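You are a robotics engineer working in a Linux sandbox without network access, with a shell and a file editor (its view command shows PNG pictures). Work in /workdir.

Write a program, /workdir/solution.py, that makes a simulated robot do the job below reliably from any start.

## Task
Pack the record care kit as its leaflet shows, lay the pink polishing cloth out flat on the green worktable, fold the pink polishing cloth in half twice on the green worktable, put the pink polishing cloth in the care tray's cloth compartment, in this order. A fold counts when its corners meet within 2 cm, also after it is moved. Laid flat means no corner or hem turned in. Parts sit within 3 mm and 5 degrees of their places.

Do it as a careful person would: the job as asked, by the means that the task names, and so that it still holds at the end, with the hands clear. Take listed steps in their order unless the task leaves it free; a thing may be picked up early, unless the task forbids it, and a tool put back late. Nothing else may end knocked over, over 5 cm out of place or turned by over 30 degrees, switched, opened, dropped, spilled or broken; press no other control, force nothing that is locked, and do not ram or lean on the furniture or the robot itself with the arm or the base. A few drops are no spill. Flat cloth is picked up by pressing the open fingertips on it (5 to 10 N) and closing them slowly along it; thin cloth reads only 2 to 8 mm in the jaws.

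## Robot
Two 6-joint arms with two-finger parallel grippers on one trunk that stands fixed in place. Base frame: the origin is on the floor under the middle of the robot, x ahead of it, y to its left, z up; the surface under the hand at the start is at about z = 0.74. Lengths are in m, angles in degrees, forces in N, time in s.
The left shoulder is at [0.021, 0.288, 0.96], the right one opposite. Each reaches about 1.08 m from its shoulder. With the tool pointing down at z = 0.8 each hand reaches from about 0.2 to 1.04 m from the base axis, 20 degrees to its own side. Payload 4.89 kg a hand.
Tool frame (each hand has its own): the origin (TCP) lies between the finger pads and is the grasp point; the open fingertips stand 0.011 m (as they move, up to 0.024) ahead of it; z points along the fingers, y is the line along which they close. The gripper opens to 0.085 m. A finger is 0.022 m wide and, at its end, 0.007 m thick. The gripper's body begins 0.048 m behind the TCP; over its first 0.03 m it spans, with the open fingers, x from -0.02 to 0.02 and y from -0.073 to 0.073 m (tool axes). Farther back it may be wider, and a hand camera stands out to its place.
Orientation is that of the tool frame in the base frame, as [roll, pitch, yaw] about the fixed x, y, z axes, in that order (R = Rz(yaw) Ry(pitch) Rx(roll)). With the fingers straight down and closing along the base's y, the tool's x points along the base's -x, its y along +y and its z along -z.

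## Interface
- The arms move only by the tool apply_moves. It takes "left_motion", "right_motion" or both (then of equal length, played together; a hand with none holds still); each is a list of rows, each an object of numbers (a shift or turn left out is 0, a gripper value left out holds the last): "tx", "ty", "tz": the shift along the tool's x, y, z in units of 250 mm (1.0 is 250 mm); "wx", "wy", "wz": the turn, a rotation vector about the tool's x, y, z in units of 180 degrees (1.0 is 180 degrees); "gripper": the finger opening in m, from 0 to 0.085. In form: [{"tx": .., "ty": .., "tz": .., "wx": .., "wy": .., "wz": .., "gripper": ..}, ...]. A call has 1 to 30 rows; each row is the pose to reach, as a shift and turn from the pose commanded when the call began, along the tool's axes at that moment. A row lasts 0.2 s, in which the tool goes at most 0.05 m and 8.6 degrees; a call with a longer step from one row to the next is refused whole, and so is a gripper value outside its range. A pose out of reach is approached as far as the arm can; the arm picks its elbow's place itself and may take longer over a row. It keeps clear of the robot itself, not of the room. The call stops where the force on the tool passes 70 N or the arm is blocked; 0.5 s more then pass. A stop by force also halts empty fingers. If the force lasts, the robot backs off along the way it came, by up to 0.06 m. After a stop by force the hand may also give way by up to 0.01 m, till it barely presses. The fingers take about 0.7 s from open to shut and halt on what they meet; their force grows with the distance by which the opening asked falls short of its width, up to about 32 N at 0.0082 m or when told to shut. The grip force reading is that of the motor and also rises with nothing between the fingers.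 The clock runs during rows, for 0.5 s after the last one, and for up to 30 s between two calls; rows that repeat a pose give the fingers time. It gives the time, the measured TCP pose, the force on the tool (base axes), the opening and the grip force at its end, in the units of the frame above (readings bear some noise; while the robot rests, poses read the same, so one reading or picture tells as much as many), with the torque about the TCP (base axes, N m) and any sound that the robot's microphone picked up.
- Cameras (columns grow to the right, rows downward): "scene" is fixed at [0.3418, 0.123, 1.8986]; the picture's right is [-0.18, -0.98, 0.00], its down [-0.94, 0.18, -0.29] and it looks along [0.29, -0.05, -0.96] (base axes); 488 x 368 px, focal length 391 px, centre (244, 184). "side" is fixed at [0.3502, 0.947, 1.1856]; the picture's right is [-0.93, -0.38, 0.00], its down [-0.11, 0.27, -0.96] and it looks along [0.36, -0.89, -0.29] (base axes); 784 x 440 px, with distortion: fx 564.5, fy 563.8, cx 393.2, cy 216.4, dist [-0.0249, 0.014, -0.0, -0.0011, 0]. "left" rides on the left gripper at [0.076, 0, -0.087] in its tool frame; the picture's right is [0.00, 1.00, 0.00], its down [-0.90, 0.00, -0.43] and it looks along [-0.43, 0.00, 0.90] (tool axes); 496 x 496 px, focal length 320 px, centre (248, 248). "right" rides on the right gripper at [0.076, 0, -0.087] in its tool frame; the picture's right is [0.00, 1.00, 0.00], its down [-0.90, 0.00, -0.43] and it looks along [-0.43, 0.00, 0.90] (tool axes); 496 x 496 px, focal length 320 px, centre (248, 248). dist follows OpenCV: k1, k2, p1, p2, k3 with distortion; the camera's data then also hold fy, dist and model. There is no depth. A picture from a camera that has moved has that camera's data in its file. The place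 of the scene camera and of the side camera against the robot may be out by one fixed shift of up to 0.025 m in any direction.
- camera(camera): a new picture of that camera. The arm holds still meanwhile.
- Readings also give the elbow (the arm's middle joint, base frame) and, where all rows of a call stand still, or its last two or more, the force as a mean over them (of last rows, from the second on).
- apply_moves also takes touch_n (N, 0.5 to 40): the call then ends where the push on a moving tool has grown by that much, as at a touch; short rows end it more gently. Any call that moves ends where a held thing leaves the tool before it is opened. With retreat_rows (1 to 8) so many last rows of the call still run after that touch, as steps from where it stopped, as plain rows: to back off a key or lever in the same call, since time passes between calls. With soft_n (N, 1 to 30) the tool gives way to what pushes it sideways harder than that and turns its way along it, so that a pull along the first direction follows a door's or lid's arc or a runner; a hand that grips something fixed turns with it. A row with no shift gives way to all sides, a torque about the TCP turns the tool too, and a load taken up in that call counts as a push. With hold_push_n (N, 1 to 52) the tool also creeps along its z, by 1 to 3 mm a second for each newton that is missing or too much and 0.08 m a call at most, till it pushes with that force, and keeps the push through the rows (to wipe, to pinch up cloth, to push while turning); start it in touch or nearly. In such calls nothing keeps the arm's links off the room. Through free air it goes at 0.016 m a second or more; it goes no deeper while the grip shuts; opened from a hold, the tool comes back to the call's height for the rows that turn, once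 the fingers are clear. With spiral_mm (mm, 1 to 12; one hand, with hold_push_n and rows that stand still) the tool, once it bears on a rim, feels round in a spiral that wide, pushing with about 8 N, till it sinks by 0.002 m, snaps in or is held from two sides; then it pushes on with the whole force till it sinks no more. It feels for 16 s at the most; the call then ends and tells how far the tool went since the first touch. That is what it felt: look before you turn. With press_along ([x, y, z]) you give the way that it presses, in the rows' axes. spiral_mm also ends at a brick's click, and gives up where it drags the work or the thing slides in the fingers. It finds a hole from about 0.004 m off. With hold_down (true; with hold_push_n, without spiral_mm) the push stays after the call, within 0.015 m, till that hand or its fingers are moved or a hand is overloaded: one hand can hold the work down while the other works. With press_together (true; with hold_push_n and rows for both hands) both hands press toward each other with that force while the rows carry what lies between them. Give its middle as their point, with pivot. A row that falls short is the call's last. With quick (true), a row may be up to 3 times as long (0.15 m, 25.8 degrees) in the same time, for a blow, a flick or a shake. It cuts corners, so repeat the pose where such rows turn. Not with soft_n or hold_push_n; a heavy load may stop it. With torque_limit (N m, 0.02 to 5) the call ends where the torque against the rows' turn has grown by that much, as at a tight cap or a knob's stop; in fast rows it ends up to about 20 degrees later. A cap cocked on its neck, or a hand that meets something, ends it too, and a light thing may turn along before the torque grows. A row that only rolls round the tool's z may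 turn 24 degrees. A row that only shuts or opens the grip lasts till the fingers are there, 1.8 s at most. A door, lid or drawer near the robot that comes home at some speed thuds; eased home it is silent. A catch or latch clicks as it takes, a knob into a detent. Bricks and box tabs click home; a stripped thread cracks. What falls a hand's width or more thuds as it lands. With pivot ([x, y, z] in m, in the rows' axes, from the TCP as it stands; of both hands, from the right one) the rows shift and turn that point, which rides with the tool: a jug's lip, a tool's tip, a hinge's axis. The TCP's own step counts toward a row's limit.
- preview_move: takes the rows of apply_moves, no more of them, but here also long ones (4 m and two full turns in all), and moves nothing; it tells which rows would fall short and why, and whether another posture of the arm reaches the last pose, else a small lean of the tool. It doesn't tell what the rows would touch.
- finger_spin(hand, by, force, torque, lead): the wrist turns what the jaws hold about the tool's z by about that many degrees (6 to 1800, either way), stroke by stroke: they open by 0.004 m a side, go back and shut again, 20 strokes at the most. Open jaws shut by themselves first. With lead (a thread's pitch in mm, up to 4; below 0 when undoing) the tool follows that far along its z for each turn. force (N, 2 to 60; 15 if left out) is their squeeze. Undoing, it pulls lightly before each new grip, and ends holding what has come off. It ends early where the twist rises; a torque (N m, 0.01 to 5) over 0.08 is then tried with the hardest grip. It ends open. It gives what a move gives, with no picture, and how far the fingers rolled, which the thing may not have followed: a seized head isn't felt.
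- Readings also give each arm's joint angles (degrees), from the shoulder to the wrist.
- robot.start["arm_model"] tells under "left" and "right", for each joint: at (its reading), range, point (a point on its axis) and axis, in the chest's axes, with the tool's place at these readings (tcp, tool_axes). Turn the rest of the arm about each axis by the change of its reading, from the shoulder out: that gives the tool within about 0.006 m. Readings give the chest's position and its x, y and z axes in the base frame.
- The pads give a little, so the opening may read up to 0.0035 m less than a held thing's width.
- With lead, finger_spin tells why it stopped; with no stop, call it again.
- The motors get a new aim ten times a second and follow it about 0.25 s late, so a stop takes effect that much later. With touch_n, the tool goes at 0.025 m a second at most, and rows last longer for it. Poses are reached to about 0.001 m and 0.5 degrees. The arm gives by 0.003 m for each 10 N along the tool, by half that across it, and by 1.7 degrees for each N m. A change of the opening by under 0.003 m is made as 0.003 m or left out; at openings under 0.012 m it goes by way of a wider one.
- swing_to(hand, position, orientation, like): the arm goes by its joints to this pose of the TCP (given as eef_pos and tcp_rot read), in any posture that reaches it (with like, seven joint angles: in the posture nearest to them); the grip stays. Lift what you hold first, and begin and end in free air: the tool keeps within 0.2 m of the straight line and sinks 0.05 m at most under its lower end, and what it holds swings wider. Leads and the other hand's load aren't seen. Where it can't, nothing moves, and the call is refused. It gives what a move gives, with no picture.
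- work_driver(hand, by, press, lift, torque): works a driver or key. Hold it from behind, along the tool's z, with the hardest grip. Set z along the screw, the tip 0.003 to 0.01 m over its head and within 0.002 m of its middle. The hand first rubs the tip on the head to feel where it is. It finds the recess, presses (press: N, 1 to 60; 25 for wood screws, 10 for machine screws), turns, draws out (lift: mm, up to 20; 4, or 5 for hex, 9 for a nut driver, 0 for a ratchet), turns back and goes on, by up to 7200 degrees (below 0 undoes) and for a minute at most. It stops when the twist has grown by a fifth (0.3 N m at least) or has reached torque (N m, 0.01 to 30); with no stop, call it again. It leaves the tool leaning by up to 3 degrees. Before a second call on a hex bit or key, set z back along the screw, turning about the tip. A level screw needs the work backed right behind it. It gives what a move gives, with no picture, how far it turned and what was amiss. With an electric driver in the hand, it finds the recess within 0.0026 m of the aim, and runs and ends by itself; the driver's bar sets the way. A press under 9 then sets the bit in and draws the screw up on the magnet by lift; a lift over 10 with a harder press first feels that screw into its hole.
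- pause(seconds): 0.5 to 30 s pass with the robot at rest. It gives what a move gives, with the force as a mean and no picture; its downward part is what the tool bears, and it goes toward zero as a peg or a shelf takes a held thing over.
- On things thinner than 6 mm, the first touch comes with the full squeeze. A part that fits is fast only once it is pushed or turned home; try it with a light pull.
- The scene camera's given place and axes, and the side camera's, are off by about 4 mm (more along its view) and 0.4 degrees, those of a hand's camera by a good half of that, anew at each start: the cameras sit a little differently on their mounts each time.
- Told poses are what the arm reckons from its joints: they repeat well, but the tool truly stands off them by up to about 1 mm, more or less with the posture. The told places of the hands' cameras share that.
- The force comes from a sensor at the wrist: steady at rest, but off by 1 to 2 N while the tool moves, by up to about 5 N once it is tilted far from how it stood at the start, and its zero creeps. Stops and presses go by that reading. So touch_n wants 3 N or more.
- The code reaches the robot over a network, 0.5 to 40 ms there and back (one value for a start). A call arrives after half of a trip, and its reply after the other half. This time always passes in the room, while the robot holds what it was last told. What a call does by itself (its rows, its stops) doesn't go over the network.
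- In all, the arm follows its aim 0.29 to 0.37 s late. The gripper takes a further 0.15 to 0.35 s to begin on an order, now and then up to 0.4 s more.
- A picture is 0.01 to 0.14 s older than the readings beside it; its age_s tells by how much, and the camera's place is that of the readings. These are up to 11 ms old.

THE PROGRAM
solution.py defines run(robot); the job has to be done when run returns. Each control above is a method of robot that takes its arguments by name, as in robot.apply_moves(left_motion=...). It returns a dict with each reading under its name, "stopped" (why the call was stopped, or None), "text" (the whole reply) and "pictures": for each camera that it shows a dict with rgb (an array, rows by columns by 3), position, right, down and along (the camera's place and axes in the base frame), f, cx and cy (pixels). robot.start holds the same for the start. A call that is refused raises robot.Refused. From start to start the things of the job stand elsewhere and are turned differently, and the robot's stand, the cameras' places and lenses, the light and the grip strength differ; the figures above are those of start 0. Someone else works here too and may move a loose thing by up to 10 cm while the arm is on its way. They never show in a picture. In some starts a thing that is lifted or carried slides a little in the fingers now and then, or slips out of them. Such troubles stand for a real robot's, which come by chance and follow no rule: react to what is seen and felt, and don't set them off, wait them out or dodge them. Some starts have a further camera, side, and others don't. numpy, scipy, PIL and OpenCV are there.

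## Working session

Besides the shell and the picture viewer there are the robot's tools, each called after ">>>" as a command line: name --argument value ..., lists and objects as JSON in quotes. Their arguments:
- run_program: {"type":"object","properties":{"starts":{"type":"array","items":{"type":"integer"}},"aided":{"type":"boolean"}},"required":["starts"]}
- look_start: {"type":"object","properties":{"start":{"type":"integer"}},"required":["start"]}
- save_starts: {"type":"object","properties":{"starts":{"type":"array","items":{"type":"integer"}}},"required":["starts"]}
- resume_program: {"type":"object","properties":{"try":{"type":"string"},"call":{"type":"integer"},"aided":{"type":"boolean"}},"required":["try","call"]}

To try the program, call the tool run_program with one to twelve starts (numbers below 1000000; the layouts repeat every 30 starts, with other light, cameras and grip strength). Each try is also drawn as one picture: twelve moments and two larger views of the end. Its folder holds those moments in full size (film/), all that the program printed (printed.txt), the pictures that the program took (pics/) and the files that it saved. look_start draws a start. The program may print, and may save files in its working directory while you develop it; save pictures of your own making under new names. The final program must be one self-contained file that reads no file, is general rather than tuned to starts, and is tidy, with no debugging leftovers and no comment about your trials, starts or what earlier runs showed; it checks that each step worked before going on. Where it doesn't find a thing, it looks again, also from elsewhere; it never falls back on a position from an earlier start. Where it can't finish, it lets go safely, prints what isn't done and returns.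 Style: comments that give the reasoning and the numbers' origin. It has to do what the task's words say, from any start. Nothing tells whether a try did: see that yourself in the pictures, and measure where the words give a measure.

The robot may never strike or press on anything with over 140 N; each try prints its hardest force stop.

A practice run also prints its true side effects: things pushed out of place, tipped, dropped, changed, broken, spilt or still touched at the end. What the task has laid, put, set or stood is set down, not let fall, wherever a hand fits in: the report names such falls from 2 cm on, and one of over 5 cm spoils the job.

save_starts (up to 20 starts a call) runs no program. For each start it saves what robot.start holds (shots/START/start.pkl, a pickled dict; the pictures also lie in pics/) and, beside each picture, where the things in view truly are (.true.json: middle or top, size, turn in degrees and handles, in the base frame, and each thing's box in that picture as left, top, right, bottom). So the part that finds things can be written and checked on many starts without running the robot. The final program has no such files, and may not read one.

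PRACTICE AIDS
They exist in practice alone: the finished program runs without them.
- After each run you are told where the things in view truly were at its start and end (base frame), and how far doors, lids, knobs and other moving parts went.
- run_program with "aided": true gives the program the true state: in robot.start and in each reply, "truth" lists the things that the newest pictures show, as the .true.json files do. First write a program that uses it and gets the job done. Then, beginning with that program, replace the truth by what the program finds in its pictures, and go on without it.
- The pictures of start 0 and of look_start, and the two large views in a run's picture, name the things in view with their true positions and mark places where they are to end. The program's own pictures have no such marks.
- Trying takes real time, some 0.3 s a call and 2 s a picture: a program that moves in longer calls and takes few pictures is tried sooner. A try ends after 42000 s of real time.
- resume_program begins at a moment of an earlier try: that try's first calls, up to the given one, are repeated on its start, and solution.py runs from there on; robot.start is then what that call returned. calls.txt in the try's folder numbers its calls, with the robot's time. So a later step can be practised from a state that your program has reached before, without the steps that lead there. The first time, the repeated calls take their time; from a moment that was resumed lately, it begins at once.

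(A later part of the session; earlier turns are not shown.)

>>> run_program --starts '[283,313,343,373,403,433,463,141,171,201,121,144]' --aided true

```text
start 283: the program ran to its end; ended at 222 s after 140 calls; force stops 0; side effects: none; picture: runs/055_start283/film.png
truly, at the start (base frame, m): record care tray middle [0.627, -0.25, 0.761], turned -90.0 degrees; blue cleaner bottle middle [0.515, 0.021, 0.788], turned 137.0 degrees; orange cleaner bottle middle [0.491, -0.442, 0.776], turned -176.0 degrees; yellow stylus brush middle [0.48, -0.132, 0.774], turned -90.0 degrees; silver record weight middle [0.389, -0.107, 0.768], turned 170.0 degrees; black stylus scale middle [0.408, -0.485, 0.756], turned 180.0 degrees; walnut record brush middle [0.415, -0.29, 0.765], turned -94.0 degrees; green bubble level middle [0.392, -0.18, 0.76], turned 19.0 degrees; brass spindle adapter middle [0.48, -0.36, 0.765], turned -88.0 degrees; red stylus box middle [0.493, -0.195, 0.762], turned -111.0 degrees; purple stylus gel pot middle [0.487, -0.292, 0.762], turned 122.0 degrees; pink polishing cloth middle [0.679, 0.285, 0.757], its own corners [[0.685, 0.403, 0.741], [0.703, 0.303, 0.741], [0.764, 0.22, 0.741], [0.58, 0.271, 0.741]], 33% lying open; green worktable top [0.67, -0.23, 0.74], turned -90.0 degrees; care tray's cloth compartment top [0.627, -0.129, 0.755], turned -90.0 degrees; beige work board middle [0.555, -0.25, 0.744], turned -90.0 degrees
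truly, at the end (base frame, m): record care tray middle [0.627, -0.25, 0.761], turned -90.0 degrees; blue cleaner bottle middle [0.686, -0.305, 0.802], turned 148.0 degrees; orange cleaner bottle middle [0.491, -0.442, 0.776], turned -176.0 degrees; yellow stylus brush middle [0.48, -0.132, 0.774], turned -90.0 degrees; silver record weight middle [0.625, -0.315, 0.774], turned 176.0 degrees; black stylus scale middle [0.408, -0.485, 0.756], turned 180.0 degrees; walnut record brush middle [0.415, -0.29, 0.765], turned -94.0 degrees; green bubble level middle [0.392, -0.18, 0.76], turned 19.0 degrees; brass spindle adapter middle [0.48, -0.36, 0.765], turned -88.0 degrees; red stylus box middle [0.493, -0.195, 0.762], turned -111.0 degrees; purple stylus gel pot middle [0.487, -0.292, 0.762], turned 122.0 degrees; pink polishing cloth middle [0.576, 0.125, 0.747], its own corners [[0.612, 0.188, 0.76], [0.619, 0.176, 0.743], [0.605, 0.205, 0.741], [0.562, 0.222, 0.741]], 29% lying open; care tray's cloth compartment top [0.627, -0.129, 0.755], turned -90.0 degrees; care kit leaflet middle [1.048, 0.2, 0.975], turned -91.0 degrees

start 313: the program ran to its end; ended at 287 s after 178 calls; force stops 0; side effects: none; picture: runs/055_start313/film.png
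truly, at the start (base frame, m): record care tray middle [0.627, -0.25, 0.761], turned -90.0 degrees; blue cleaner bottle middle [0.515, 0.021, 0.788], turned 137.0 degrees; orange cleaner bottle middle [0.491, -0.442, 0.776], turned -176.0 degrees; yellow stylus brush middle [0.48, -0.132, 0.774], turned -90.0 degrees; silver record weight middle [0.389, -0.107, 0.768], turned 170.0 degrees; black stylus scale middle [0.408, -0.485, 0.756], turned 180.0 degrees; walnut record brush middle [0.415, -0.29, 0.765], turned -94.0 degrees; green bubble level middle [0.392, -0.18, 0.76], turned 19.0 degrees; brass spindle adapter middle [0.48, -0.36, 0.765], turned -88.0 degrees; red stylus box middle [0.493, -0.195, 0.762], turned -111.0 degrees; purple stylus gel pot middle [0.487, -0.292, 0.762], turned 122.0 degrees; pink polishing cloth middle [0.679, 0.285, 0.757], its own corners [[0.685, 0.403, 0.741], [0.703, 0.303, 0.741], [0.764, 0.22, 0.741], [0.58, 0.271, 0.741]], 33% lying open; green worktable top [0.67, -0.23, 0.74], turned -90.0 degrees; care tray's cloth compartment top [0.627, -0.129, 0.755], turned -90.0 degrees; beige work board middle [0.555, -0.25, 0.744], turned -90.0 degrees
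truly, at the end (base frame, m): record care tray middle [0.627, -0.25, 0.761], turned -90.0 degrees; blue cleaner bottle middle [0.685, -0.305, 0.802], turned 149.0 degrees; orange cleaner bottle middle [0.491, -0.442, 0.776], turned -176.0 degrees; yellow stylus brush middle [0.48, -0.132, 0.774], turned -90.0 degrees; silver record weight middle [0.625, -0.314, 0.774], turned 170.0 degrees; black stylus scale middle [0.408, -0.485, 0.756], turned 180.0 degrees; walnut record brush middle [0.415, -0.29, 0.765], turned -94.0 degrees; green bubble level middle [0.392, -0.18, 0.76], turned 19.0 degrees; brass spindle adapter middle [0.48, -0.36, 0.765], turned -88.0 degrees; red stylus box middle [0.493, -0.195, 0.762], turned -111.0 degrees; purple stylus gel pot middle [0.487, -0.292, 0.762], turned 122.0 degrees; pink polishing cloth middle [0.561, 0.126, 0.747], its own corners [[0.608, 0.19, 0.741], [0.604, 0.175, 0.745], [0.616, 0.189, 0.741], [0.578, 0.217, 0.742]], 28% lying open; care tray's cloth compartment top [0.627, -0.129, 0.755], turned -90.0 degrees
truly, parts that move: white fan box left front ear turns from 90 (shut) to 0 (open) degrees: -0 at the start, -0 to -0 on the way, -0 at the end

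start 343: the program ran to its end; ended at 258 s after 162 calls; force stops 0; side effects: none; picture: runs/055_start343/film.png
truly, at the start (base frame, m): record care tray middle [0.627, -0.25, 0.761], turned -90.0 degrees; blue cleaner bottle middle [0.515, 0.021, 0.788], turned 137.0 degrees; orange cleaner bottle middle [0.491, -0.442, 0.776], turned -176.0 degrees; yellow stylus brush middle [0.48, -0.132, 0.774], turned -90.0 degrees; silver record weight middle [0.389, -0.107, 0.768], turned 170.0 degrees; black stylus scale middle [0.408, -0.485, 0.756], turned 180.0 degrees; walnut record brush middle [0.415, -0.29, 0.765], turned -94.0 degrees; green bubble level middle [0.392, -0.18, 0.76], turned 19.0 degrees; brass spindle adapter middle [0.48, -0.36, 0.765], turned -88.0 degrees; red stylus box middle [0.493, -0.195, 0.762], turned -111.0 degrees; purple stylus gel pot middle [0.487, -0.292, 0.762], turned 122.0 degrees; pink polishing cloth middle [0.679, 0.285, 0.757], its own corners [[0.685, 0.403, 0.741], [0.703, 0.303, 0.741], [0.764, 0.22, 0.741], [0.58, 0.271, 0.741]], 33% lying open; green worktable top [0.67, -0.23, 0.74], turned -90.0 degrees; care tray's cloth compartment top [0.627, -0.129, 0.755], turned -90.0 degrees; beige work board middle [0.555, -0.25, 0.744], turned -90.0 degrees
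truly, at the end (base frame, m): record care tray middle [0.627, -0.25, 0.761], turned -90.0 degrees; blue cleaner bottle middle [0.685, -0.305, 0.802], turned 152.0 degrees; orange cleaner bottle middle [0.491, -0.442, 0.776], turned -176.0 degrees; yellow stylus brush middle [0.48, -0.132, 0.774], turned -90.0 degrees; silver record weight middle [0.624, -0.315, 0.774], turned 174.0 degrees; black stylus scale middle [0.408, -0.485, 0.756], turned 180.0 degrees; walnut record brush middle [0.415, -0.29, 0.765], turned -94.0 degrees; green bubble level middle [0.392, -0.18, 0.76], turned 19.0 degrees; brass spindle adapter middle [0.48, -0.36, 0.765], turned -88.0 degrees; red stylus box middle [0.493, -0.195, 0.762], turned -111.0 degrees; purple stylus gel pot middle [0.487, -0.292, 0.762], turned 122.0 degrees; pink polishing cloth middle [0.576, 0.118, 0.747], its own corners [[0.628, 0.186, 0.751], [0.616, 0.176, 0.745], [0.642, 0.187, 0.742], [0.594, 0.201, 0.743]], 28% lying open; green worktable top [0.67, -0.23, 0.74], turned -90.0 degrees; care tray's cloth compartment top [0.627, -0.129, 0.755], turned -90.0 degrees; care kit leaflet middle [1.048, 0.2, 0.975], turned -91.0 degrees

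start 373: the program ran to its end; ended at 240 s after 184 calls; force stops 0; side effects: none; picture: runs/055_start373/film.png
truly, at the start (base frame, m): record care tray middle [0.627, -0.25, 0.761], turned -90.0 degrees; blue cleaner bottle middle [0.515, 0.021, 0.788], turned 137.0 degrees; orange cleaner bottle middle [0.491, -0.442, 0.776], turned -176.0 degrees; yellow stylus brush middle [0.48, -0.132, 0.774], turned -90.0 degrees; silver record weight middle [0.389, -0.107, 0.768], turned 170.0 degrees; black stylus scale middle [0.408, -0.485, 0.756], turned 180.0 degrees; walnut record brush middle [0.415, -0.29, 0.765], turned -94.0 degrees; green bubble level middle [0.392, -0.18, 0.76], turned 19.0 degrees; brass spindle adapter middle [0.48, -0.36, 0.765], turned -88.0 degrees; red stylus box middle [0.493, -0.195, 0.762], turned -111.0 degrees; purple stylus gel pot middle [0.487, -0.292, 0.762], turned 122.0 degrees; pink polishing cloth middle [0.679, 0.285, 0.757], its own corners [[0.685, 0.403, 0.741], [0.703, 0.303, 0.741], [0.764, 0.22, 0.741], [0.58, 0.271, 0.741]], 33% lying open; green worktable top [0.67, -0.23, 0.74], turned -90.0 degrees; care tray's cloth compartment top [0.627, -0.129, 0.755], turned -90.0 degrees; beige work board middle [0.555, -0.25, 0.744], turned -90.0 degrees
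truly, at the end (base frame, m): record care tray middle [0.627, -0.25, 0.761], turned -90.0 degrees; blue cleaner bottle middle [0.685, -0.305, 0.802], turned 3.0 degrees; orange cleaner bottle middle [0.491, -0.442, 0.776], turned -176.0 degrees; yellow stylus brush middle [0.48, -0.132, 0.774], turned -90.0 degrees; silver record weight middle [0.625, -0.315, 0.774], turned 167.0 degrees; black stylus scale middle [0.408, -0.485, 0.756], turned 180.0 degrees; walnut record brush middle [0.415, -0.29, 0.765], turned -94.0 degrees; green bubble level middle [0.392, -0.18, 0.76], turned 19.0 degrees; brass spindle adapter middle [0.48, -0.36, 0.765], turned -88.0 degrees; red stylus box middle [0.493, -0.195, 0.762], turned -111.0 degrees; purple stylus gel pot middle [0.487, -0.292, 0.762], turned 122.0 degrees; pink polishing cloth middle [0.593, 0.127, 0.746], its own corners [[0.655, 0.207, 0.742], [0.653, 0.2, 0.741], [0.607, 0.199, 0.741], [0.583, 0.203, 0.741]], 32% lying open; green worktable top [0.67, -0.23, 0.74], turned -90.0 degrees; care tray's cloth compartment top [0.627, -0.129, 0.755], turned -90.0 degrees; care kit leaflet middle [1.048, 0.2, 0.975], turned -91.0 degrees

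start 403: the program ran to its end; ended at 206 s after 139 calls; force stops 0; side effects: none; picture: runs/055_start403/film.png
truly, at the start (base frame, m): record care tray middle [0.627, -0.25, 0.761], turned -90.0 degrees; blue cleaner bottle middle [0.515, 0.021, 0.788], turned 137.0 degrees; orange cleaner bottle middle [0.491, -0.442, 0.776], turned -176.0 degrees; yellow stylus brush middle [0.48, -0.132, 0.774], turned -90.0 degrees; silver record weight middle [0.389, -0.107, 0.768], turned 170.0 degrees; black stylus scale middle [0.408, -0.485, 0.756], turned 180.0 degrees; walnut record brush middle [0.415, -0.29, 0.765], turned -94.0 degrees; green bubble level middle [0.392, -0.18, 0.76], turned 19.0 degrees; brass spindle adapter middle [0.48, -0.36, 0.765], turned -88.0 degrees; red stylus box middle [0.493, -0.195, 0.762], turned -111.0 degrees; purple stylus gel pot middle [0.487, -0.292, 0.762], turned 122.0 degrees; pink polishing cloth middle [0.679, 0.285, 0.757], its own corners [[0.685, 0.403, 0.741], [0.703, 0.303, 0.741], [0.764, 0.22, 0.741], [0.58, 0.271, 0.741]], 33% lying open; green worktable top [0.67, -0.23, 0.74], turned -90.0 degrees; care tray's cloth compartment top [0.627, -0.129, 0.755], turned -90.0 degrees; beige work board middle [0.555, -0.25, 0.744], turned -90.0 degrees
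truly, at the end (base frame, m): record care tray middle [0.627, -0.25, 0.761], turned -90.0 degrees; blue cleaner bottle middle [0.685, -0.305, 0.802], turned 151.0 degrees; orange cleaner bottle middle [0.491, -0.442, 0.776], turned -176.0 degrees; yellow stylus brush middle [0.48, -0.132, 0.774], turned -90.0 degrees; silver record weight middle [0.625, -0.315, 0.774], turned 167.0 degrees; walnut record brush middle [0.415, -0.29, 0.765], turned -94.0 degrees; green bubble level middle [0.392, -0.18, 0.76], turned 19.0 degrees; brass spindle adapter middle [0.48, -0.36, 0.765], turned -88.0 degrees; red stylus box middle [0.493, -0.195, 0.762], turned -111.0 degrees; purple stylus gel pot middle [0.487, -0.292, 0.762], turned 122.0 degrees; pink polishing cloth middle [0.599, 0.082, 0.749], its own corners [[0.658, 0.176, 0.741], [0.62, 0.036, 0.752], [0.7, 0.088, 0.741], [0.597, 0.188, 0.742]], 33% lying open; green worktable top [0.67, -0.23, 0.74], turned -90.0 degrees; care tray's cloth compartment top [0.627, -0.129, 0.755], turned -90.0 degrees; care kit leaflet middle [1.048, 0.2, 0.975], turned -91.0 degrees

start 433: the program ran to its end; ended at 311 s after 193 calls; force stops 0; side effects: none; picture: runs/055_start433/film.png
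truly, at the start (base frame, m): record care tray middle [0.627, -0.25, 0.761], turned -90.0 degrees; blue cleaner bottle middle [0.515, 0.022, 0.788], turned 137.0 degrees; orange cleaner bottle middle [0.491, -0.442, 0.776], turned -176.0 degrees; yellow stylus brush middle [0.48, -0.132, 0.774], turned -90.0 degrees; silver record weight middle [0.389, -0.107, 0.768], turned 171.0 degrees; black stylus scale middle [0.408, -0.485, 0.756], turned 180.0 degrees; walnut record brush middle [0.415, -0.29, 0.765], turned -94.0 degrees; green bubble level middle [0.392, -0.18, 0.76], turned 19.0 degrees; brass spindle adapter middle [0.48, -0.36, 0.765], turned -88.0 degrees; red stylus box middle [0.493, -0.195, 0.762], turned -111.0 degrees; purple stylus gel pot middle [0.487, -0.292, 0.762], turned 122.0 degrees; pink polishing cloth middle [0.679, 0.285, 0.757], its own corners [[0.685, 0.404, 0.741], [0.703, 0.303, 0.741], [0.764, 0.221, 0.741], [0.58, 0.271, 0.741]], 33% lying open; green worktable top [0.67, -0.23, 0.74], turned -90.0 degrees; care tray's cloth compartment top [0.627, -0.129, 0.755], turned -90.0 degrees; beige work board middle [0.555, -0.25, 0.744], turned -90.0 degrees
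truly, at the end (base frame, m): record care tray middle [0.627, -0.25, 0.761], turned -90.0 degrees; blue cleaner bottle middle [0.686, -0.305, 0.802], turned 152.0 degrees; orange cleaner bottle middle [0.491, -0.442, 0.776], turned -176.0 degrees; yellow stylus brush middle [0.48, -0.132, 0.774], turned -90.0 degrees; silver record weight middle [0.625, -0.315, 0.774], turned 165.0 degrees; black stylus scale middle [0.408, -0.485, 0.756], turned 180.0 degrees; walnut record brush middle [0.415, -0.29, 0.765], turned -94.0 degrees; green bubble level middle [0.392, -0.18, 0.76], turned 19.0 degrees; brass spindle adapter middle [0.48, -0.36, 0.765], turned -88.0 degrees; red stylus box middle [0.493, -0.195, 0.762], turned -111.0 degrees; purple stylus gel pot middle [0.487, -0.292, 0.762], turned 122.0 degrees; pink polishing cloth middle [0.601, 0.111, 0.747], its own corners [[0.654, 0.177, 0.745], [0.649, 0.171, 0.745], [0.646, 0.179, 0.741], [0.596, 0.199, 0.754]], 28% lying open; green worktable top [0.67, -0.23, 0.74], turned -90.0 degrees; care tray's cloth compartment top [0.627, -0.129, 0.755], turned -90.0 degrees; care kit leaflet middle [1.048, 0.201, 0.975], turned -91.0 degrees

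start 463: the program ran to its end; ended at 242 s after 159 calls; force stops 0; side effects: none; picture: runs/055_start463/film.png
truly, at the start (base frame, m): record care tray middle [0.627, -0.25, 0.761], turned -90.0 degrees; blue cleaner bottle middle [0.515, 0.021, 0.788], turned 137.0 degrees; orange cleaner bottle middle [0.491, -0.442, 0.776], turned -176.0 degrees; yellow stylus brush middle [0.48, -0.132, 0.774], turned -90.0 degrees; silver record weight middle [0.389, -0.107, 0.768], turned 170.0 degrees; black stylus scale middle [0.408, -0.485, 0.756], turned 180.0 degrees; walnut record brush middle [0.415, -0.29, 0.765], turned -94.0 degrees; green bubble level middle [0.392, -0.18, 0.76], turned 19.0 degrees; brass spindle adapter middle [0.48, -0.36, 0.765], turned -88.0 degrees; red stylus box middle [0.493, -0.195, 0.762], turned -111.0 degrees; purple stylus gel pot middle [0.487, -0.292, 0.762], turned 122.0 degrees; pink polishing cloth middle [0.679, 0.285, 0.757], its own corners [[0.685, 0.403, 0.741], [0.703, 0.303, 0.741], [0.764, 0.22, 0.741], [0.58, 0.271, 0.741]], 33% lying open; green worktable top [0.67, -0.23, 0.74], turned -90.0 degrees; care tray's cloth compartment top [0.627, -0.129, 0.755], turned -90.0 degrees; beige work board middle [0.555, -0.25, 0.744], turned -90.0 degrees; yellow kids t-shirt middle [0.783, -0.786, 0.772], its own corners (two of the hem, then the upper outer ends) [[0.704, -0.79, 0.741], [0.776, -0.782, 0.741], [0.832, -0.884, 0.741], [0.728, -0.709, 0.741]], the middle of its top edge [0.867, -0.808, 0.745], 20% lying open
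truly, at the end (base frame, m): record care tray middle [0.627, -0.25, 0.761], turned -90.0 degrees; blue cleaner bottle middle [0.686, -0.305, 0.802], turned 148.0 degrees; orange cleaner bottle middle [0.491, -0.442, 0.776], turned -176.0 degrees; yellow stylus brush middle [0.48, -0.132, 0.774], turned -90.0 degrees; silver record weight middle [0.625, -0.315, 0.774], turned 177.0 degrees; black stylus scale middle [0.408, -0.485, 0.756], turned 180.0 degrees; walnut record brush middle [0.415, -0.29, 0.765], turned -94.0 degrees; green bubble level middle [0.392, -0.18, 0.76], turned 19.0 degrees; brass spindle adapter middle [0.48, -0.36, 0.765], turned -88.0 degrees; red stylus box middle [0.493, -0.195, 0.762], turned -111.0 degrees; purple stylus gel pot middle [0.487, -0.292, 0.762], turned 122.0 degrees; pink polishing cloth middle [0.598, 0.101, 0.753], its own corners [[0.651, 0.156, 0.749], [0.602, 0.1, 0.745], [0.671, 0.147, 0.745], [0.576, 0.155, 0.744]], 23% lying open; green worktable top [0.67, -0.23, 0.74], turned -90.0 degrees; care tray's cloth compartment top [0.627, -0.129, 0.755], turned -90.0 degrees; care kit leaflet middle [1.048, 0.2, 0.975], turned -91.0 degrees

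start 141: the program ran to its end; ended at 305 s after 195 calls; force stops 0; side effects: none; picture: runs/055_start141/film.png
truly, at the start (base frame, m): record care tray middle [0.677, -0.15, 0.761], turned -90.0 degrees; blue cleaner bottle middle [0.475, 0.14, 0.758], turned -178.0 degrees; orange cleaner bottle middle [0.53, -0.335, 0.776], turned -93.0 degrees; yellow stylus brush middle [0.523, -0.01, 0.774], turned -2.0 degrees; silver record weight middle [0.601, 0.123, 0.759], turned 86.0 degrees; black stylus scale middle [0.465, -0.315, 0.76], turned -84.0 degrees; walnut record brush middle [0.465, -0.19, 0.765], turned -94.0 degrees; green bubble level middle [0.418, -0.024, 0.756], turned -60.0 degrees; brass spindle adapter middle [0.53, -0.26, 0.765], turned -88.0 degrees; red stylus box middle [0.53, -0.098, 0.762], turned -85.0 degrees; purple stylus gel pot middle [0.539, -0.174, 0.762], turned -9.0 degrees; pink polishing cloth middle [0.772, 0.362, 0.758], its own corners [[0.782, 0.467, 0.741], [0.788, 0.376, 0.741], [0.846, 0.293, 0.741], [0.676, 0.363, 0.741]], 31% lying open; green worktable top [0.72, -0.13, 0.74], turned -90.0 degrees; care tray's cloth compartment top [0.677, -0.029, 0.755], turned -90.0 degrees; beige work board middle [0.605, -0.15, 0.744], turned -90.0 degrees
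truly, at the end (base frame, m): record care tray middle [0.677, -0.15, 0.761], turned -90.0 degrees; blue cleaner bottle middle [0.736, -0.205, 0.802], turned -152.0 degrees; orange cleaner bottle middle [0.53, -0.335, 0.776], turned -93.0 degrees; yellow stylus brush middle [0.523, -0.01, 0.774], turned -2.0 degrees; silver record weight middle [0.675, -0.215, 0.774], turned 82.0 degrees; black stylus scale middle [0.465, -0.315, 0.76], turned -84.0 degrees; walnut record brush middle [0.465, -0.19, 0.765], turned -94.0 degrees; green bubble level middle [0.418, -0.024, 0.756], turned -60.0 degrees; brass spindle adapter middle [0.53, -0.26, 0.765], turned -88.0 degrees; red stylus box middle [0.53, -0.098, 0.762], turned -85.0 degrees; purple stylus gel pot middle [0.539, -0.174, 0.762], turned -9.0 degrees; pink polishing cloth middle [0.681, -0.03, 0.766], its own corners [[0.736, 0.027, 0.756], [0.711, 0.009, 0.768], [0.721, 0.042, 0.761], [0.703, 0.028, 0.756]], 24% lying open; green worktable top [0.72, -0.13, 0.74], turned -90.0 degrees; care tray's cloth compartment top [0.677, -0.029, 0.755], turned -90.0 degrees; beige work board middle [0.605, -0.15, 0.744], turned -90.0 degrees

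start 171: the program ran to its end; ended at 257 s after 163 calls; force stops 0; side effects: none; picture: runs/055_start171/film.png
truly, at the start (base frame, m): record care tray middle [0.677, -0.15, 0.761], turned -90.0 degrees; blue cleaner bottle middle [0.475, 0.141, 0.758], turned -177.0 degrees; orange cleaner bottle middle [0.53, -0.335, 0.776], turned -93.0 degrees; yellow stylus brush middle [0.523, -0.01, 0.774], turned -2.0 degrees; silver record weight middle [0.601, 0.123, 0.759], turned 86.0 degrees; black stylus scale middle [0.465, -0.315, 0.76], turned -84.0 degrees; walnut record brush middle [0.465, -0.19, 0.765], turned -94.0 degrees; green bubble level middle [0.418, -0.024, 0.756], turned -60.0 degrees; brass spindle adapter middle [0.53, -0.26, 0.765], turned -88.0 degrees; red stylus box middle [0.53, -0.098, 0.762], turned -85.0 degrees; purple stylus gel pot middle [0.539, -0.174, 0.762], turned -9.0 degrees; pink polishing cloth middle [0.772, 0.362, 0.758], its own corners [[0.782, 0.468, 0.741], [0.788, 0.376, 0.741], [0.846, 0.293, 0.741], [0.675, 0.363, 0.741]], 31% lying open; green worktable top [0.72, -0.13, 0.74], turned -90.0 degrees; care tray's cloth compartment top [0.677, -0.029, 0.755], turned -90.0 degrees; beige work board middle [0.605, -0.15, 0.744], turned -90.0 degrees
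truly, at the end (base frame, m): record care tray middle [0.677, -0.15, 0.761], turned -90.0 degrees; blue cleaner bottle middle [0.735, -0.204, 0.802], turned -151.0 degrees; orange cleaner bottle middle [0.53, -0.335, 0.776], turned -93.0 degrees; yellow stylus brush middle [0.523, -0.01, 0.774], turned -2.0 degrees; silver record weight middle [0.675, -0.214, 0.774], turned 79.0 degrees; black stylus scale middle [0.465, -0.315, 0.76], turned -84.0 degrees; walnut record brush middle [0.465, -0.19, 0.765], turned -94.0 degrees; green bubble level middle [0.418, -0.024, 0.756], turned -60.0 degrees; brass spindle adapter middle [0.53, -0.26, 0.765], turned -88.0 degrees; red stylus box middle [0.53, -0.098, 0.762], turned -85.0 degrees; purple stylus gel pot middle [0.539, -0.174, 0.762], turned -9.0 degrees; pink polishing cloth middle [0.586, 0.224, 0.75], its own corners [[0.661, 0.272, 0.741], [0.6, 0.229, 0.743], [0.625, 0.296, 0.744], [0.553, 0.327, 0.741]], 30% lying open; green worktable top [0.72, -0.13, 0.74], turned -90.0 degrees; care tray's cloth compartment top [0.677, -0.029, 0.755], turned -90.0 degrees

start 201: the program ran to its end; ended at 321 s after 204 calls; force stops 0; side effects: none; picture: runs/055_start201/film.png
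truly, at the start (base frame, m): record care tray middle [0.677, -0.15, 0.761], turned -90.0 degrees; blue cleaner bottle middle [0.475, 0.14, 0.758], turned -178.0 degrees; orange cleaner bottle middle [0.53, -0.335, 0.776], turned -93.0 degrees; yellow stylus brush middle [0.523, -0.01, 0.774], turned -2.0 degrees; silver record weight middle [0.601, 0.123, 0.759], turned 86.0 degrees; black stylus scale middle [0.465, -0.315, 0.76], turned -84.0 degrees; walnut record brush middle [0.465, -0.19, 0.765], turned -94.0 degrees; green bubble level middle [0.418, -0.024, 0.756], turned -60.0 degrees; brass spindle adapter middle [0.53, -0.26, 0.765], turned -88.0 degrees; red stylus box middle [0.53, -0.098, 0.762], turned -85.0 degrees; purple stylus gel pot middle [0.539, -0.174, 0.762], turned -9.0 degrees; pink polishing cloth middle [0.772, 0.362, 0.758], its own corners [[0.782, 0.467, 0.741], [0.788, 0.376, 0.741], [0.846, 0.293, 0.741], [0.676, 0.363, 0.741]], 31% lying open; green worktable top [0.72, -0.13, 0.74], turned -90.0 degrees; care tray's cloth compartment top [0.677, -0.029, 0.755], turned -90.0 degrees; beige work board middle [0.605, -0.15, 0.744], turned -90.0 degrees
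truly, at the end (base frame, m): record care tray middle [0.677, -0.15, 0.761], turned -90.0 degrees; blue cleaner bottle middle [0.735, -0.205, 0.802], turned -145.0 degrees; orange cleaner bottle middle [0.53, -0.335, 0.776], turned -93.0 degrees; yellow stylus brush middle [0.523, -0.01, 0.774], turned -2.0 degrees; silver record weight middle [0.675, -0.215, 0.774], turned 86.0 degrees; black stylus scale middle [0.465, -0.315, 0.76], turned -84.0 degrees; walnut record brush middle [0.465, -0.19, 0.765], turned -94.0 degrees; green bubble level middle [0.418, -0.024, 0.756], turned -60.0 degrees; brass spindle adapter middle [0.53, -0.26, 0.765], turned -88.0 degrees; red stylus box middle [0.53, -0.098, 0.762], turned -85.0 degrees; purple stylus gel pot middle [0.539, -0.174, 0.762], turned -9.0 degrees; pink polishing cloth middle [0.662, -0.034, 0.766], its own corners [[0.721, 0.037, 0.775], [0.7, 0.028, 0.761], [0.732, 0.039, 0.76], [0.541, -0.027, 0.762]], 31% lying open; green worktable top [0.72, -0.13, 0.74], turned -90.0 degrees; care tray's cloth compartment top [0.677, -0.029, 0.755], turned -90.0 degrees; beige work board middle [0.605, -0.15, 0.744], turned -90.0 degrees

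start 121: the program ran to its end; ended at 316 s after 199 calls; force stops 0; side effects: none; picture: runs/055_start121/film.png
truly, at the start (base frame, m): record care tray middle [0.677, -0.2, 0.761], turned -90.0 degrees; blue cleaner bottle middle [0.556, 0.121, 0.788], turned 67.0 degrees; orange cleaner bottle middle [0.53, -0.385, 0.776], turned -93.0 degrees; yellow stylus brush middle [0.53, -0.082, 0.774], turned -90.0 degrees; silver record weight middle [0.446, -0.027, 0.768], turned 152.0 degrees; black stylus scale middle [0.465, -0.365, 0.76], turned -84.0 degrees; walnut record brush middle [0.461, -0.23, 0.765], turned -104.0 degrees; green bubble level middle [0.478, -0.118, 0.76], turned -64.0 degrees; brass spindle adapter middle [0.53, -0.31, 0.765], turned -88.0 degrees; red stylus box middle [0.53, -0.148, 0.762], turned -85.0 degrees; purple stylus gel pot middle [0.533, -0.232, 0.762], turned -95.0 degrees; pink polishing cloth middle [0.75, 0.341, 0.758], its own corners [[0.761, 0.466, 0.76], [0.75, 0.364, 0.741], [0.83, 0.269, 0.741], [0.659, 0.336, 0.741]], 32% lying open; green worktable top [0.72, -0.18, 0.74], turned -90.0 degrees; care tray's cloth compartment top [0.677, -0.079, 0.755], turned -90.0 degrees; beige work board middle [0.605, -0.2, 0.744], turned -90.0 degrees
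truly, at the end (base frame, m): record care tray middle [0.677, -0.2, 0.761], turned -90.0 degrees; blue cleaner bottle middle [0.735, -0.255, 0.802], turned 80.0 degrees; orange cleaner bottle middle [0.53, -0.385, 0.776], turned -93.0 degrees; yellow stylus brush middle [0.53, -0.082, 0.774], turned -90.0 degrees; silver record weight middle [0.675, -0.264, 0.774], turned 150.0 degrees; black stylus scale middle [0.465, -0.365, 0.76], turned -84.0 degrees; walnut record brush middle [0.461, -0.23, 0.765], turned -104.0 degrees; green bubble level middle [0.478, -0.118, 0.76], turned -64.0 degrees; brass spindle adapter middle [0.53, -0.31, 0.765], turned -88.0 degrees; red stylus box middle [0.53, -0.148, 0.762], turned -85.0 degrees; purple stylus gel pot middle [0.533, -0.232, 0.762], turned -95.0 degrees; pink polishing cloth middle [0.681, -0.071, 0.768], its own corners [[0.723, -0.008, 0.756], [0.747, -0.025, 0.756], [0.741, -0.04, 0.756], [0.719, -0.01, 0.758]], 23% lying open; green worktable top [0.72, -0.18, 0.74], turned -90.0 degrees; care tray's cloth compartment top [0.677, -0.079, 0.755], turned -90.0 degrees; beige work board middle [0.605, -0.2, 0.744], turned -90.0 degrees

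start 144: the program ran to its end; ended at 294 s after 188 calls; force stops 0; side effects: none; picture: runs/055_start144/film.png
truly, at the start (base frame, m): record care tray middle [0.627, -0.25, 0.761], turned -90.0 degrees; blue cleaner bottle middle [0.546, 0.056, 0.788], turned 120.0 degrees; orange cleaner bottle middle [0.501, -0.409, 0.776], turned -39.0 degrees; yellow stylus brush middle [0.48, -0.132, 0.774], turned -90.0 degrees; silver record weight middle [0.394, -0.043, 0.768], turned 144.0 degrees; black stylus scale middle [0.446, -0.481, 0.758], turned -64.0 degrees; walnut record brush middle [0.415, -0.29, 0.765], turned -94.0 degrees; green bubble level middle [0.369, -0.156, 0.756], turned 53.0 degrees; brass spindle adapter middle [0.48, -0.36, 0.765], turned -88.0 degrees; red stylus box middle [0.49, -0.181, 0.762], turned -42.0 degrees; purple stylus gel pot middle [0.483, -0.282, 0.762], turned -95.0 degrees; pink polishing cloth middle [0.692, 0.346, 0.759], its own corners [[0.658, 0.446, 0.741], [0.69, 0.363, 0.741], [0.786, 0.304, 0.741], [0.634, 0.317, 0.741]], 28% lying open; green worktable top [0.67, -0.23, 0.74], turned -90.0 degrees; care tray's cloth compartment top [0.627, -0.129, 0.755], turned -90.0 degrees; beige work board middle [0.555, -0.25, 0.744], turned -90.0 degrees
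truly, at the end (base frame, m): record care tray middle [0.627, -0.25, 0.761], turned -90.0 degrees; blue cleaner bottle middle [0.685, -0.304, 0.802], turned 130.0 degrees; orange cleaner bottle middle [0.501, -0.409, 0.776], turned -39.0 degrees; yellow stylus brush middle [0.48, -0.132, 0.774], turned -90.0 degrees; silver record weight middle [0.626, -0.314, 0.774], turned 146.0 degrees; black stylus scale middle [0.446, -0.481, 0.758], turned -64.0 degrees; walnut record brush middle [0.415, -0.29, 0.765], turned -94.0 degrees; green bubble level middle [0.369, -0.156, 0.756], turned 53.0 degrees; brass spindle adapter middle [0.48, -0.36, 0.765], turned -88.0 degrees; red stylus box middle [0.49, -0.181, 0.762], turned -42.0 degrees; purple stylus gel pot middle [0.483, -0.282, 0.762], turned -95.0 degrees; pink polishing cloth middle [0.627, -0.13, 0.764], its own corners [[0.684, -0.087, 0.761], [0.686, -0.103, 0.769], [0.698, -0.063, 0.763], [0.68, -0.057, 0.762]], 27% lying open; green worktable top [0.67, -0.23, 0.74], turned -90.0 degrees; care tray's cloth compartment top [0.627, -0.129, 0.755], turned -90.0 degrees; beige work board middle [0.555, -0.25, 0.744], turned -90.0 degrees; grey spares board middle [0.58, -0.27, 0.581], turned -90.0 degrees
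```

```bash
cd /workdir; for d in runs/055_*; do echo "## $d $(grep VAR $d/log.txt) $(grep -o 'real [0-9]*/[0-9]*' $d/log.txt | tail -1)"; grep -vE "^ \[" $d/log.txt | awk '/^> fold_twice/{p=1; print prev} /^CLOTH see/{prev=$0} p' | grep -E "CLOTH (see|taken|hanging|end|laid|before)|PINCH|END|TIPS|stow" | sed -E 's/array//g; s/ open [0-9.]+//; s/CLOTH //' | cut -c1-130 | awk '/^see/{n++} n<2 || /^see/ && n==2' ; done | head -150
```

```text
## runs/055_start121 VAR   real 4/2261
see 431,183,8 678,249,2 680,249,1 431,183,1 top 8 d 256 2 258 7 x 258 256
taken 443,192,8 675,245,14 677,244,11 442,192,1 top 30 d 238 4 241 7 x 240 239
  PINCH l 671,236 g64 lean0 -> 4.0;
end 444,192,8 676,247,9 677,245,6 443,193,1 top 32 d 238 4 240 7 x 239 239
  END [([666., 268.]), ([713., 145.])] tips [671. 236.   6.] [683. 109.  98.]
taken 455,174,8 676,247,9 677,245,6 453,175,1 top 36 d 233 4 235 7 x 233 234
  PINCH r 683,146 g46 lean5 -> 4.0;
hanging 646,252,61 713,246,266 714,244,262 653,239,53 top 281 d 216 5 218 17 x 212 221
hanging 597,254,1 475,181,82 477,179,80 612,247,4 top 93 d 164 3 169 17 x 162 171
end 598,254,1 539,199,111 541,197,108 613,247,4 top 126 d 136 4 136 17 x 134 139
  END [([618., 237.]), ([657., 143.])] tips [535. 188. 105.] [558. 101.  89.]
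laid 596,256,1 614,229,14 615,227,10 611,251,4 top 39 d 35 5 25 16 x 36 24
  TIPS [610. 217.   9.] [615. 135.   9.]
before 573,262,1 603,234,59 611,237,2 589,259,5 top 59 d 71 58 31 17 x 45 61
see 572,262,1 605,247,3 611,241,6 588,260,4 top 30 d 36 9 30 16 x 45 21
## runs/055_start141 VAR slow  real 3/1942
see 679,305,2 674,303,1 427,237,1 430,239,3 top 12 d 5 256 4 258 x 261 252
taken 676,298,12 673,297,6 437,245,1 441,248,3 top 30 d 7 242 5 240 x 245 237
  PINCH l 672,293 g64 lean0 -> 2.4;
end 676,299,7 673,296,2 437,245,1 442,248,3 top 36 d 7 241 6 240 x 245 236
  END [([666., 310.]), ([713., 208.])] tips [672. 293.   6.] [683. 163.  98.]
taken 676,299,7 674,296,2 452,232,1 456,236,3 top 36 d 6 231 6 229 x 234 226
  PINCH r 682,210 g46 lean5 -> 3.1;
hanging 714,292,264 698,282,250 656,295,52 645,308,65 top 278 d 23 203 21 211 x 220 194
hanging 472,228,74 461,219,56 609,296,8 597,297,1 top 82 d 23 174 14 160 x 167 166
end 537,245,108 522,236,94 609,295,8 598,297,1 top 121 d 22 136 13 134 x 133 135
  END [([610., 301.]), ([651., 181.])] tips [533. 238. 105.] [554. 159.  89.]
laid 604,287,12 587,278,4 609,298,8 597,300,1 top 39 d 21 30 14 18 x 13 24
  TIPS [601. 281.   9.] [604. 191.   9.]
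before 588,289,6 586,278,5 590,309,6 581,307,1 top 33 d 11 31 10 20 x 20 30
see 588,289,6 586,278,5 590,309,6 581,307,1 top 33 d 11 31 10 20 x 20 30
## runs/055_start144 VAR slow deep real 5/2101
see 679,206,3 675,203,1 429,137,1 430,139,2 top 13 d 5 255 2 258 x 259 253
taken 675,199,9 669,200,1 440,146,1 441,148,1 top 26 d 10 235 2 240 x 241 234
  PINCH l 669,188 g74 lean0 -> 2.9;
end 676,199,4 668,200,0 440,146,1 442,149,1 top 34 d 9 234 4 239 x 242 232
  END [([665., 210.]), ([714., 109.])] tips [670. 189.   6.] [684.  63.  98.]
taken 676,199,3 668,200,0 455,132,1 459,135,2 top 37 d 9 224 5 226 x 231 219
  PINCH r 683,111 g46 lean5 -> 3.2;
hanging 717,195,257 710,191,246 675,179,42 625,183,79 top 275 d 14 207 62 201 x 220 188
hanging 476,131,71 472,127,58 618,191,1 583,191,13 top 84 d 14 169 37 136 x 169 136
end 539,147,103 536,141,92 619,191,1 583,191,13 top 122 d 13 133 38 109 x 137 105
  END [([619., 187.]), ([659.,  93.])] tips [534. 137. 105.] [554.  61.  90.]
laid 612,174,6 619,166,1 625,194,1 589,194,13 top 37 d 12 29 38 31 x 24 43
  TIPS [609. 163.   9.] [617.  85.   9.]
before 611,169,4 617,159,9 614,200,1 580,196,13 top 34 d 13 42 36 42 x 31 52
see 612,171,4 618,158,9 613,201,1 581,196,13 top 33 d 15 44 35 41 x 30 53
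## runs/055_start171 VAR   real 2/1633
see 681,310,3 678,307,1 429,242,2 431,245,5 top 12 d 5 257 5 258 x 261 255
taken 681,306,9 673,306,2 444,254,3 447,258,6 top 31 d 11 235 6 239 x 243 231
  PINCH l 676,297 g64 lean0 -> 2.9;
end 681,306,2 669,306,1 444,254,3 447,258,5 top 34 d 12 231 5 239 x 243 227
  END [([669., 311.]), ([717., 212.])] tips [676. 297.   6.] [687. 166.  98.]
taken 681,306,2 661,305,1 455,235,3 458,240,6 top 35 d 20 218 7 233 x 237 213
  PINCH r 686,214 g46 lean5 -> 3.6;
hanging 716,301,258 741,268,207 685,281,28 651,334,71 top 279 d 66 188 76 201 x 233 176
hanging 479,239,75 511,221,37 643,289,5 576,331,1 top 89 d 53 152 79 153 x 185 133
end 542,255,104 561,226,51 642,289,5 574,331,1 top 124 d 63 112 80 132 x 145 117
  END [([641., 288.]), ([669., 201.])] tips [536. 245. 105.] [557. 164.  89.]
laid 649,290,6 610,229,2 640,291,4 567,327,1 top 34 d 73 69 81 90 x 9 107
  TIPS [644. 280.   9.] [640. 189.   9.]
before 660,272,1 600,229,3 625,296,4 553,327,1 top 33 d 74 72 78 120 x 43 109
see 661,272,1 600,229,3 625,296,4 553,327,1 top 33 d 75 72 78 121 x 43 109
## runs/055_start201 VAR slow  real 4/2124
see 679,300,2 678,297,1 431,232,1 442,233,3 top 16 d 3 255 11 246 x 257 245
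taken 673,290,23 677,293,1 442,240,1 453,241,3 top 28 d 23 241 11 226 x 237 230
  PINCH l 671,285 g64 lean0 -> 2.9;
end 676,295,18 678,295,1 442,240,1 453,241,3 top 34 d 17 242 11 230 x 241 231
  END [([664., 299.]), ([715., 197.])] tips [671. 285.   6.] [684. 157.  98.]
taken 676,295,18 678,294,1 452,218,1 463,221,3 top 36 d 17 238 12 226 x 237 227
  PINCH r 684,198 g46 lean5 -> 4.0;
hanging 712,293,273 716,286,248 693,295,32 700,290,57 top 273 d 26 217 26 216 x 242 192
hanging 468,226,84 479,221,60 637,275,1 607,266,12 top 84 d 27 177 33 162 x 195 144
end 534,244,118 539,237,93 637,275,1 608,266,12 top 118 d 26 140 32 131 x 159 110
  END [([622., 278.]), ([661., 159.])] tips [533. 236. 105.] [555. 152.  90.]
laid 616,268,22 602,254,3 635,276,1 604,262,2 top 37 d 27 40 34 24 x 29 8
  TIPS [612. 259.   9.] [615. 165.   9.]
before 618,269,17 605,254,5 645,273,1 611,261,3 top 28 d 23 44 36 18 x 32 9
see 620,271,12 605,254,5 644,274,1 611,261,3 top 27 d 24 44 36 16 x 27 9
## runs/055_start283 VAR slow deep real 3/1591
see 681,205,4 668,199,2 426,136,1 433,140,11 top 12 d 14 250 13 256 x 264 242
taken 671,183,32 676,193,11 439,148,1 449,153,11 top 32 d 24 241 15 225 x 237 230
  PINCH l 673,188 g74 lean0 -> 2.3;
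end 676,190,29 677,193,6 439,149,1 449,153,11 top 37 d 23 242 15 231 x 242 232
  END [([660., 210.]), ([714., 103.])] tips [674. 188.   6.] [685.  63.  98.]
taken 676,190,29 677,193,6 453,137,1 462,142,11 top 37 d 23 231 14 220 x 231 221
  PINCH r 683,105 g46 lean5 -> 4.1;
hanging 707,186,284 713,191,262 681,202,43 658,227,76 top 284 d 23 222 47 218 x 243 197
hanging 462,121,94 473,127,74 626,198,1 580,222,1 top 94 d 24 184 52 181 x 204 161
end 530,139,129 536,143,107 626,198,1 580,221,1 top 129 d 23 150 51 160 x 171 139
  END [([626., 195.]), ([663., 105.])] tips [534. 138. 105.] [555.  60.  90.]
laid 616,174,33 617,178,9 622,202,1 575,222,1 top 36 d 24 26 51 71 x 43 61
  TIPS [615. 172.   9.] [621.  97.   8.]
before 608,185,26 618,175,3 605,205,1 562,222,1 top 30 d 27 33 46 64 x 32 73
see 612,188,20 619,176,3 605,205,1 562,222,1 top 29 d 22 32 46 63 x 26 73
## runs/055_start313 VAR slow deep real 2/1861
see 678,206,2 674,201,1 431,138,5 432,140,7 top 11 d 6 251 3 255 x 256 250
taken 673,196,22 671,192,8 435,141,4 440,146,6 top 37 d 15 241 7 239 x 245 236
  PINCH l 669,189 g74 lean0 -> 2.7;
end 675,200,16 671,193,5 440,145,2 446,151,6 top 43 d 14 236 9 234 x 242 229
  END [([652., 225.]), ([714., 105.])] tips [669. 189.   5.] [683.  64.  98.]
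taken 675,200,16 671,193,4 454,132,3 459,139,6 top 42 d 14 225 9 225 x 232 219
  PINCH r 683,107 g46 lean5 -> 3.6;
hanging 713,196,272 712,189,259 685,225,54 661,244,84 top 290 d 15 210 43 201 x 222 190
hanging 469,133,85 471,127,71 616,193,1 577,218,2 top 95 d 15 174 46 161 x 180 156
end 535,150,118 534,143,105 616,193,1 577,218,3 top 134 d 15 142 46 140 x 149 134
  END [([616., 189.]), ([643.,  95.])] tips [533. 140. 105.] [553.  58.  89.]
laid 608,177,22 605,170,9 616,194,1 576,219,2 top 47 d 15 28 47 56 x 28 57
  TIPS [603. 167.   9.] [601.  92.   9.]
before 611,188,11 606,172,4 616,189,1 578,217,2 top 34 d 18 20 47 45 x 11 53
see 608,190,1 604,175,5 616,189,1 578,217,2 top 32 d 16 19 47 40 x 8 49
## runs/055_start343 VAR slow deep real 3/1665
see 682,200,2 676,198,1 428,134,1 432,136,4 top 12 d 6 256 5 258 x 262 252
taken 679,196,23 670,180,21 436,142,1 443,146,4 top 37 d 18 238 9 242 x 250 230
  PINCH l 672,183 g74 lean0 -> 2.3;
end 682,200,15 673,184,19 436,142,1 445,148,4 top 40 d 19 241 11 243 x 253 231
  END [([665., 218.]), ([711.,  97.])] tips [672. 183.   5.] [685.  57.  98.]
taken 682,200,15 673,184,19 452,127,1 459,134,4 top 38 d 19 229 10 233 x 242 220
  PINCH r 680,99 g46 lean5 -> 7.3;
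hanging 716,196,273 707,180,274 696,170,26 687,215,70 top 284 d 18 248 64 206 x 249 208
hanging 472,133,84 464,116,82 641,181,6 588,201,4 top 91 d 19 203 57 156 x 192 169
end 539,150,118 530,133,119 642,181,4 588,201,5 top 130 d 19 168 58 133 x 157 145
  END [([642., 181.]), ([651.,  80.])] tips [533. 134. 105.] [554.  53.  89.]
laid 638,175,21 626,161,23 649,185,1 592,202,4 top 45 d 19 40 60 56 x 25 57
  TIPS [626. 161.   9.] [609.  85.   9.]
before 625,186,13 617,172,10 642,187,3 594,201,3 top 30 d 16 30 50 36 x 20 38
see 628,186,11 616,176,5 642,187,2 594,201,3 top 27 d 17 28 50 38 x 17 33
## runs/055_start373 VAR slow  real 4/1449
see 672,204,4 669,199,2 426,135,1 492,126,10 top 27 d 6 251 67 196 x 256 192
taken 673,203,25 670,200,3 435,143,1 501,134,13 top 38 d 22 242 68 186 x 247 182
  PINCH l 666,190 g64 lean0 -> 2.9;
end 675,208,17 670,200,1 438,145,1 504,136,14 top 41 d 19 238 68 186 x 246 178
  END [([657., 227.]), ([713., 115.])] tips [666. 190.   5.] [685.  62.  99.]
taken 675,208,17 671,200,1 453,128,1 520,129,13 top 48 d 18 230 68 174 x 237 167
  PINCH r 679,82 g46 lean5 -> 2.1;
hanging 711,216,275 710,208,254 689,213,49 671,223,71 top 292 d 22 206 30 208 x 227 188
hanging 467,149,86 471,142,65 610,198,1 586,205,1 top 103 d 22 163 25 157 x 173 146
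end 534,167,120 533,159,99 609,198,1 585,205,1 top 138 d 22 130 25 135 x 144 120
  END [([613., 179.]), ([638.,  90.])] tips [529. 151. 105.] [558.  46.  90.]
laid 649,192,22 642,183,1 608,199,1 583,203,1 top 46 d 24 38 25 70 x 47 62
  TIPS [640. 175.   9.] [640.  69.   9.]
before 654,206,9 648,198,1 607,199,1 583,203,1 top 21 d 13 41 24 72 x 48 65
see 655,207,2 653,200,1 607,199,1 583,203,1 top 21 d 7 46 24 72 x 49 70
## runs/055_start403 VAR  deep real 3/1346
see 681,205,3 668,199,2 426,137,1 432,141,2 top 12 d 14 250 7 257 x 264 243
taken 676,199,8 674,197,7 438,148,1 445,152,2 top 28 d 3 241 8 236 x 244 233
  PINCH l 671,189 g75 lean0 -> 2.6;
end 676,198,1 674,196,1 437,147,1 445,152,2 top 35 d 3 242 9 236 x 244 233
  END [([665., 202.]), ([714., 104.])] tips [672. 189.   5.] [683.  63.  98.]
```

```bash
cd /workdir && grep -E "pic .*fold_twice" runs/055_start313/log.txt | tr '\n' ' '; echo; grep -E "pic .*fold_twice" runs/055_start121/log.txt | tr '\n' ' '; for d in runs/055_start{403,433,463}; do echo "## $d $(grep VAR $d/log.txt)"; grep -vE "^ \[" $d/log.txt | awk '/^> fold_twice/{p=1; print prev} /^CLOTH see/{prev=$0} p' | grep -E "CLOTH (see|taken|hanging|end|laid|before)|PINCH|stow" | sed -E 's/array//g; s/ open [0-9.]+//; s/CLOTH //' | cut -c1-130 | awk '/^see/{n++} n<2 || /^see/ && n==2' ; done
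```

```text
 [140] pic v031 left fold_twice:  [143] pic v032 right fold_twice:  [144] pic v033 side fold_twice:  [149] pic v034 left fold_twice:  [151] pic v035 side fold_twice:  [153] pic v036 side fold_twice:  [155] pic v037 right fold_twice:  [156] pic v038 side fold_twice:  [158] pic v039 side fold_twice:  [160] pic v040 scene fold_twice:  [163] pic v041 side fold_twice:  [169] pic v042 scene fold_twice: 
 [138] pic v031 left fold_twice:  [141] pic v032 right fold_twice:  [142] pic v033 side fold_twice:  [147] pic v034 left fold_twice:  [149] pic v035 side fold_twice:  [151] pic v036 side fold_twice:  [153] pic v037 right fold_twice:  [154] pic v038 side fold_twice:  [156] pic v039 side fold_twice:  [158] pic v040 scene fold_twice:  [161] pic v041 side fold_twice:  [167] pic v042 scene fold_twice: ## runs/055_start403 VAR  deep
see 681,205,3 668,199,2 426,137,1 432,141,2 top 12 d 14 250 7 257 x 264 243
taken 676,199,8 674,197,7 438,148,1 445,152,2 top 28 d 3 241 8 236 x 244 233
  PINCH l 671,189 g75 lean0 -> 2.6;
end 676,198,1 674,196,1 437,147,1 445,152,2 top 35 d 3 242 9 236 x 244 233
taken 676,198,1 674,196,1 448,128,1 454,133,2 top 33 d 3 236 8 231 x 239 229
  PINCH r 683,106 g46 lean5 -> 2.6;
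hanging 715,195,258 713,193,257 731,171,19 695,207,66 top 277 d 3 240 69 193 x 241 192
hanging 477,132,74 610,38,25 700,85,1 599,188,7 top 88 d 170 104 144 150 x 239 151
end 541,149,103 615,37,22 701,85,1 599,188,7 top 122 d 157 101 145 119 x 200 153
laid 644,180,7 628,41,12 706,94,1 597,189,7 top 40 d 140 95 145 48 x 106 151
before 649,178,1 620,36,12 700,88,1 597,187,3 top 43 d 145 96 143 53 x 103 153
see 658,176,1 620,36,12 700,88,1 597,188,2 top 43 d 145 96 144 62 x 98 154
## runs/055_start433 VAR  
see 678,205,9 672,199,4 431,138,1 430,138,3 top 12 d 10 249 2 257 x 256 250
taken 673,197,22 670,189,19 432,139,1 432,140,2 top 30 d 9 244 1 248 x 249 244
  PINCH l 673,194 g64 lean0 -> 3.1;
end 676,201,18 672,193,18 434,140,1 434,141,2 top 35 d 9 244 1 250 x 250 244
taken 676,201,18 672,193,18 452,124,2 451,125,4 top 36 d 9 231 2 238 x 237 232
  PINCH r 678,98 g46 lean5 -> 3.1;
hanging 708,198,274 705,190,272 682,166,33 663,201,52 top 282 d 9 241 44 227 x 245 224
hanging 468,133,88 466,125,85 647,175,1 600,199,15 top 91 d 9 206 55 165 x 203 168
end 534,151,119 531,144,116 647,175,1 600,199,15 top 126 d 8 166 55 132 x 165 134
laid 646,181,23 642,173,21 647,180,1 597,200,14 top 38 d 9 22 55 53 x 22 53
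before 653,178,8 649,170,7 645,179,1 595,199,14 top 29 d 9 12 55 62 x 11 62
see 654,177,5 649,171,5 646,179,1 596,199,14 top 29 d 8 9 55 63 x 9 61
## runs/055_start463 VAR  
see 681,201,15 675,203,1 428,139,1 432,141,5 top 15 d 15 255 6 256 x 261 251
taken 676,191,28 677,192,6 432,143,1 437,146,4 top 28 d 22 250 7 244 x 250 244
  PINCH l 677,191 g64 lean0 -> 1.6;
end 680,196,24 677,192,4 432,143,1 437,147,4 top 27 d 21 250 7 249 x 255 244
taken 680,196,24 690,174,1 447,129,1 452,132,4 top 30 d 33 247 7 238 x 244 242
  PINCH r 677,100 g46 lean5 -> 3.6;
hanging 708,191,279 759,136,202 700,186,27 632,173,54 top 280 d 107 191 74 238 x 252 198
hanging 466,129,94 527,72,22 665,151,2 576,155,3 top 94 d 110 160 89 145 x 220 98
end 534,146,126 575,92,39 665,151,2 576,155,3 top 127 d 110 114 89 130 x 180 73
laid 646,179,29 606,101,4 669,152,8 575,155,4 top 38 d 91 81 94 79 x 41 62
before 651,156,9 602,100,5 671,147,5 576,155,4 top 38 d 75 83 95 75 x 22 61
see 651,156,9 602,100,5 671,147,5 576,155,4 top 38 d 75 83 95 75 x 22 61
```

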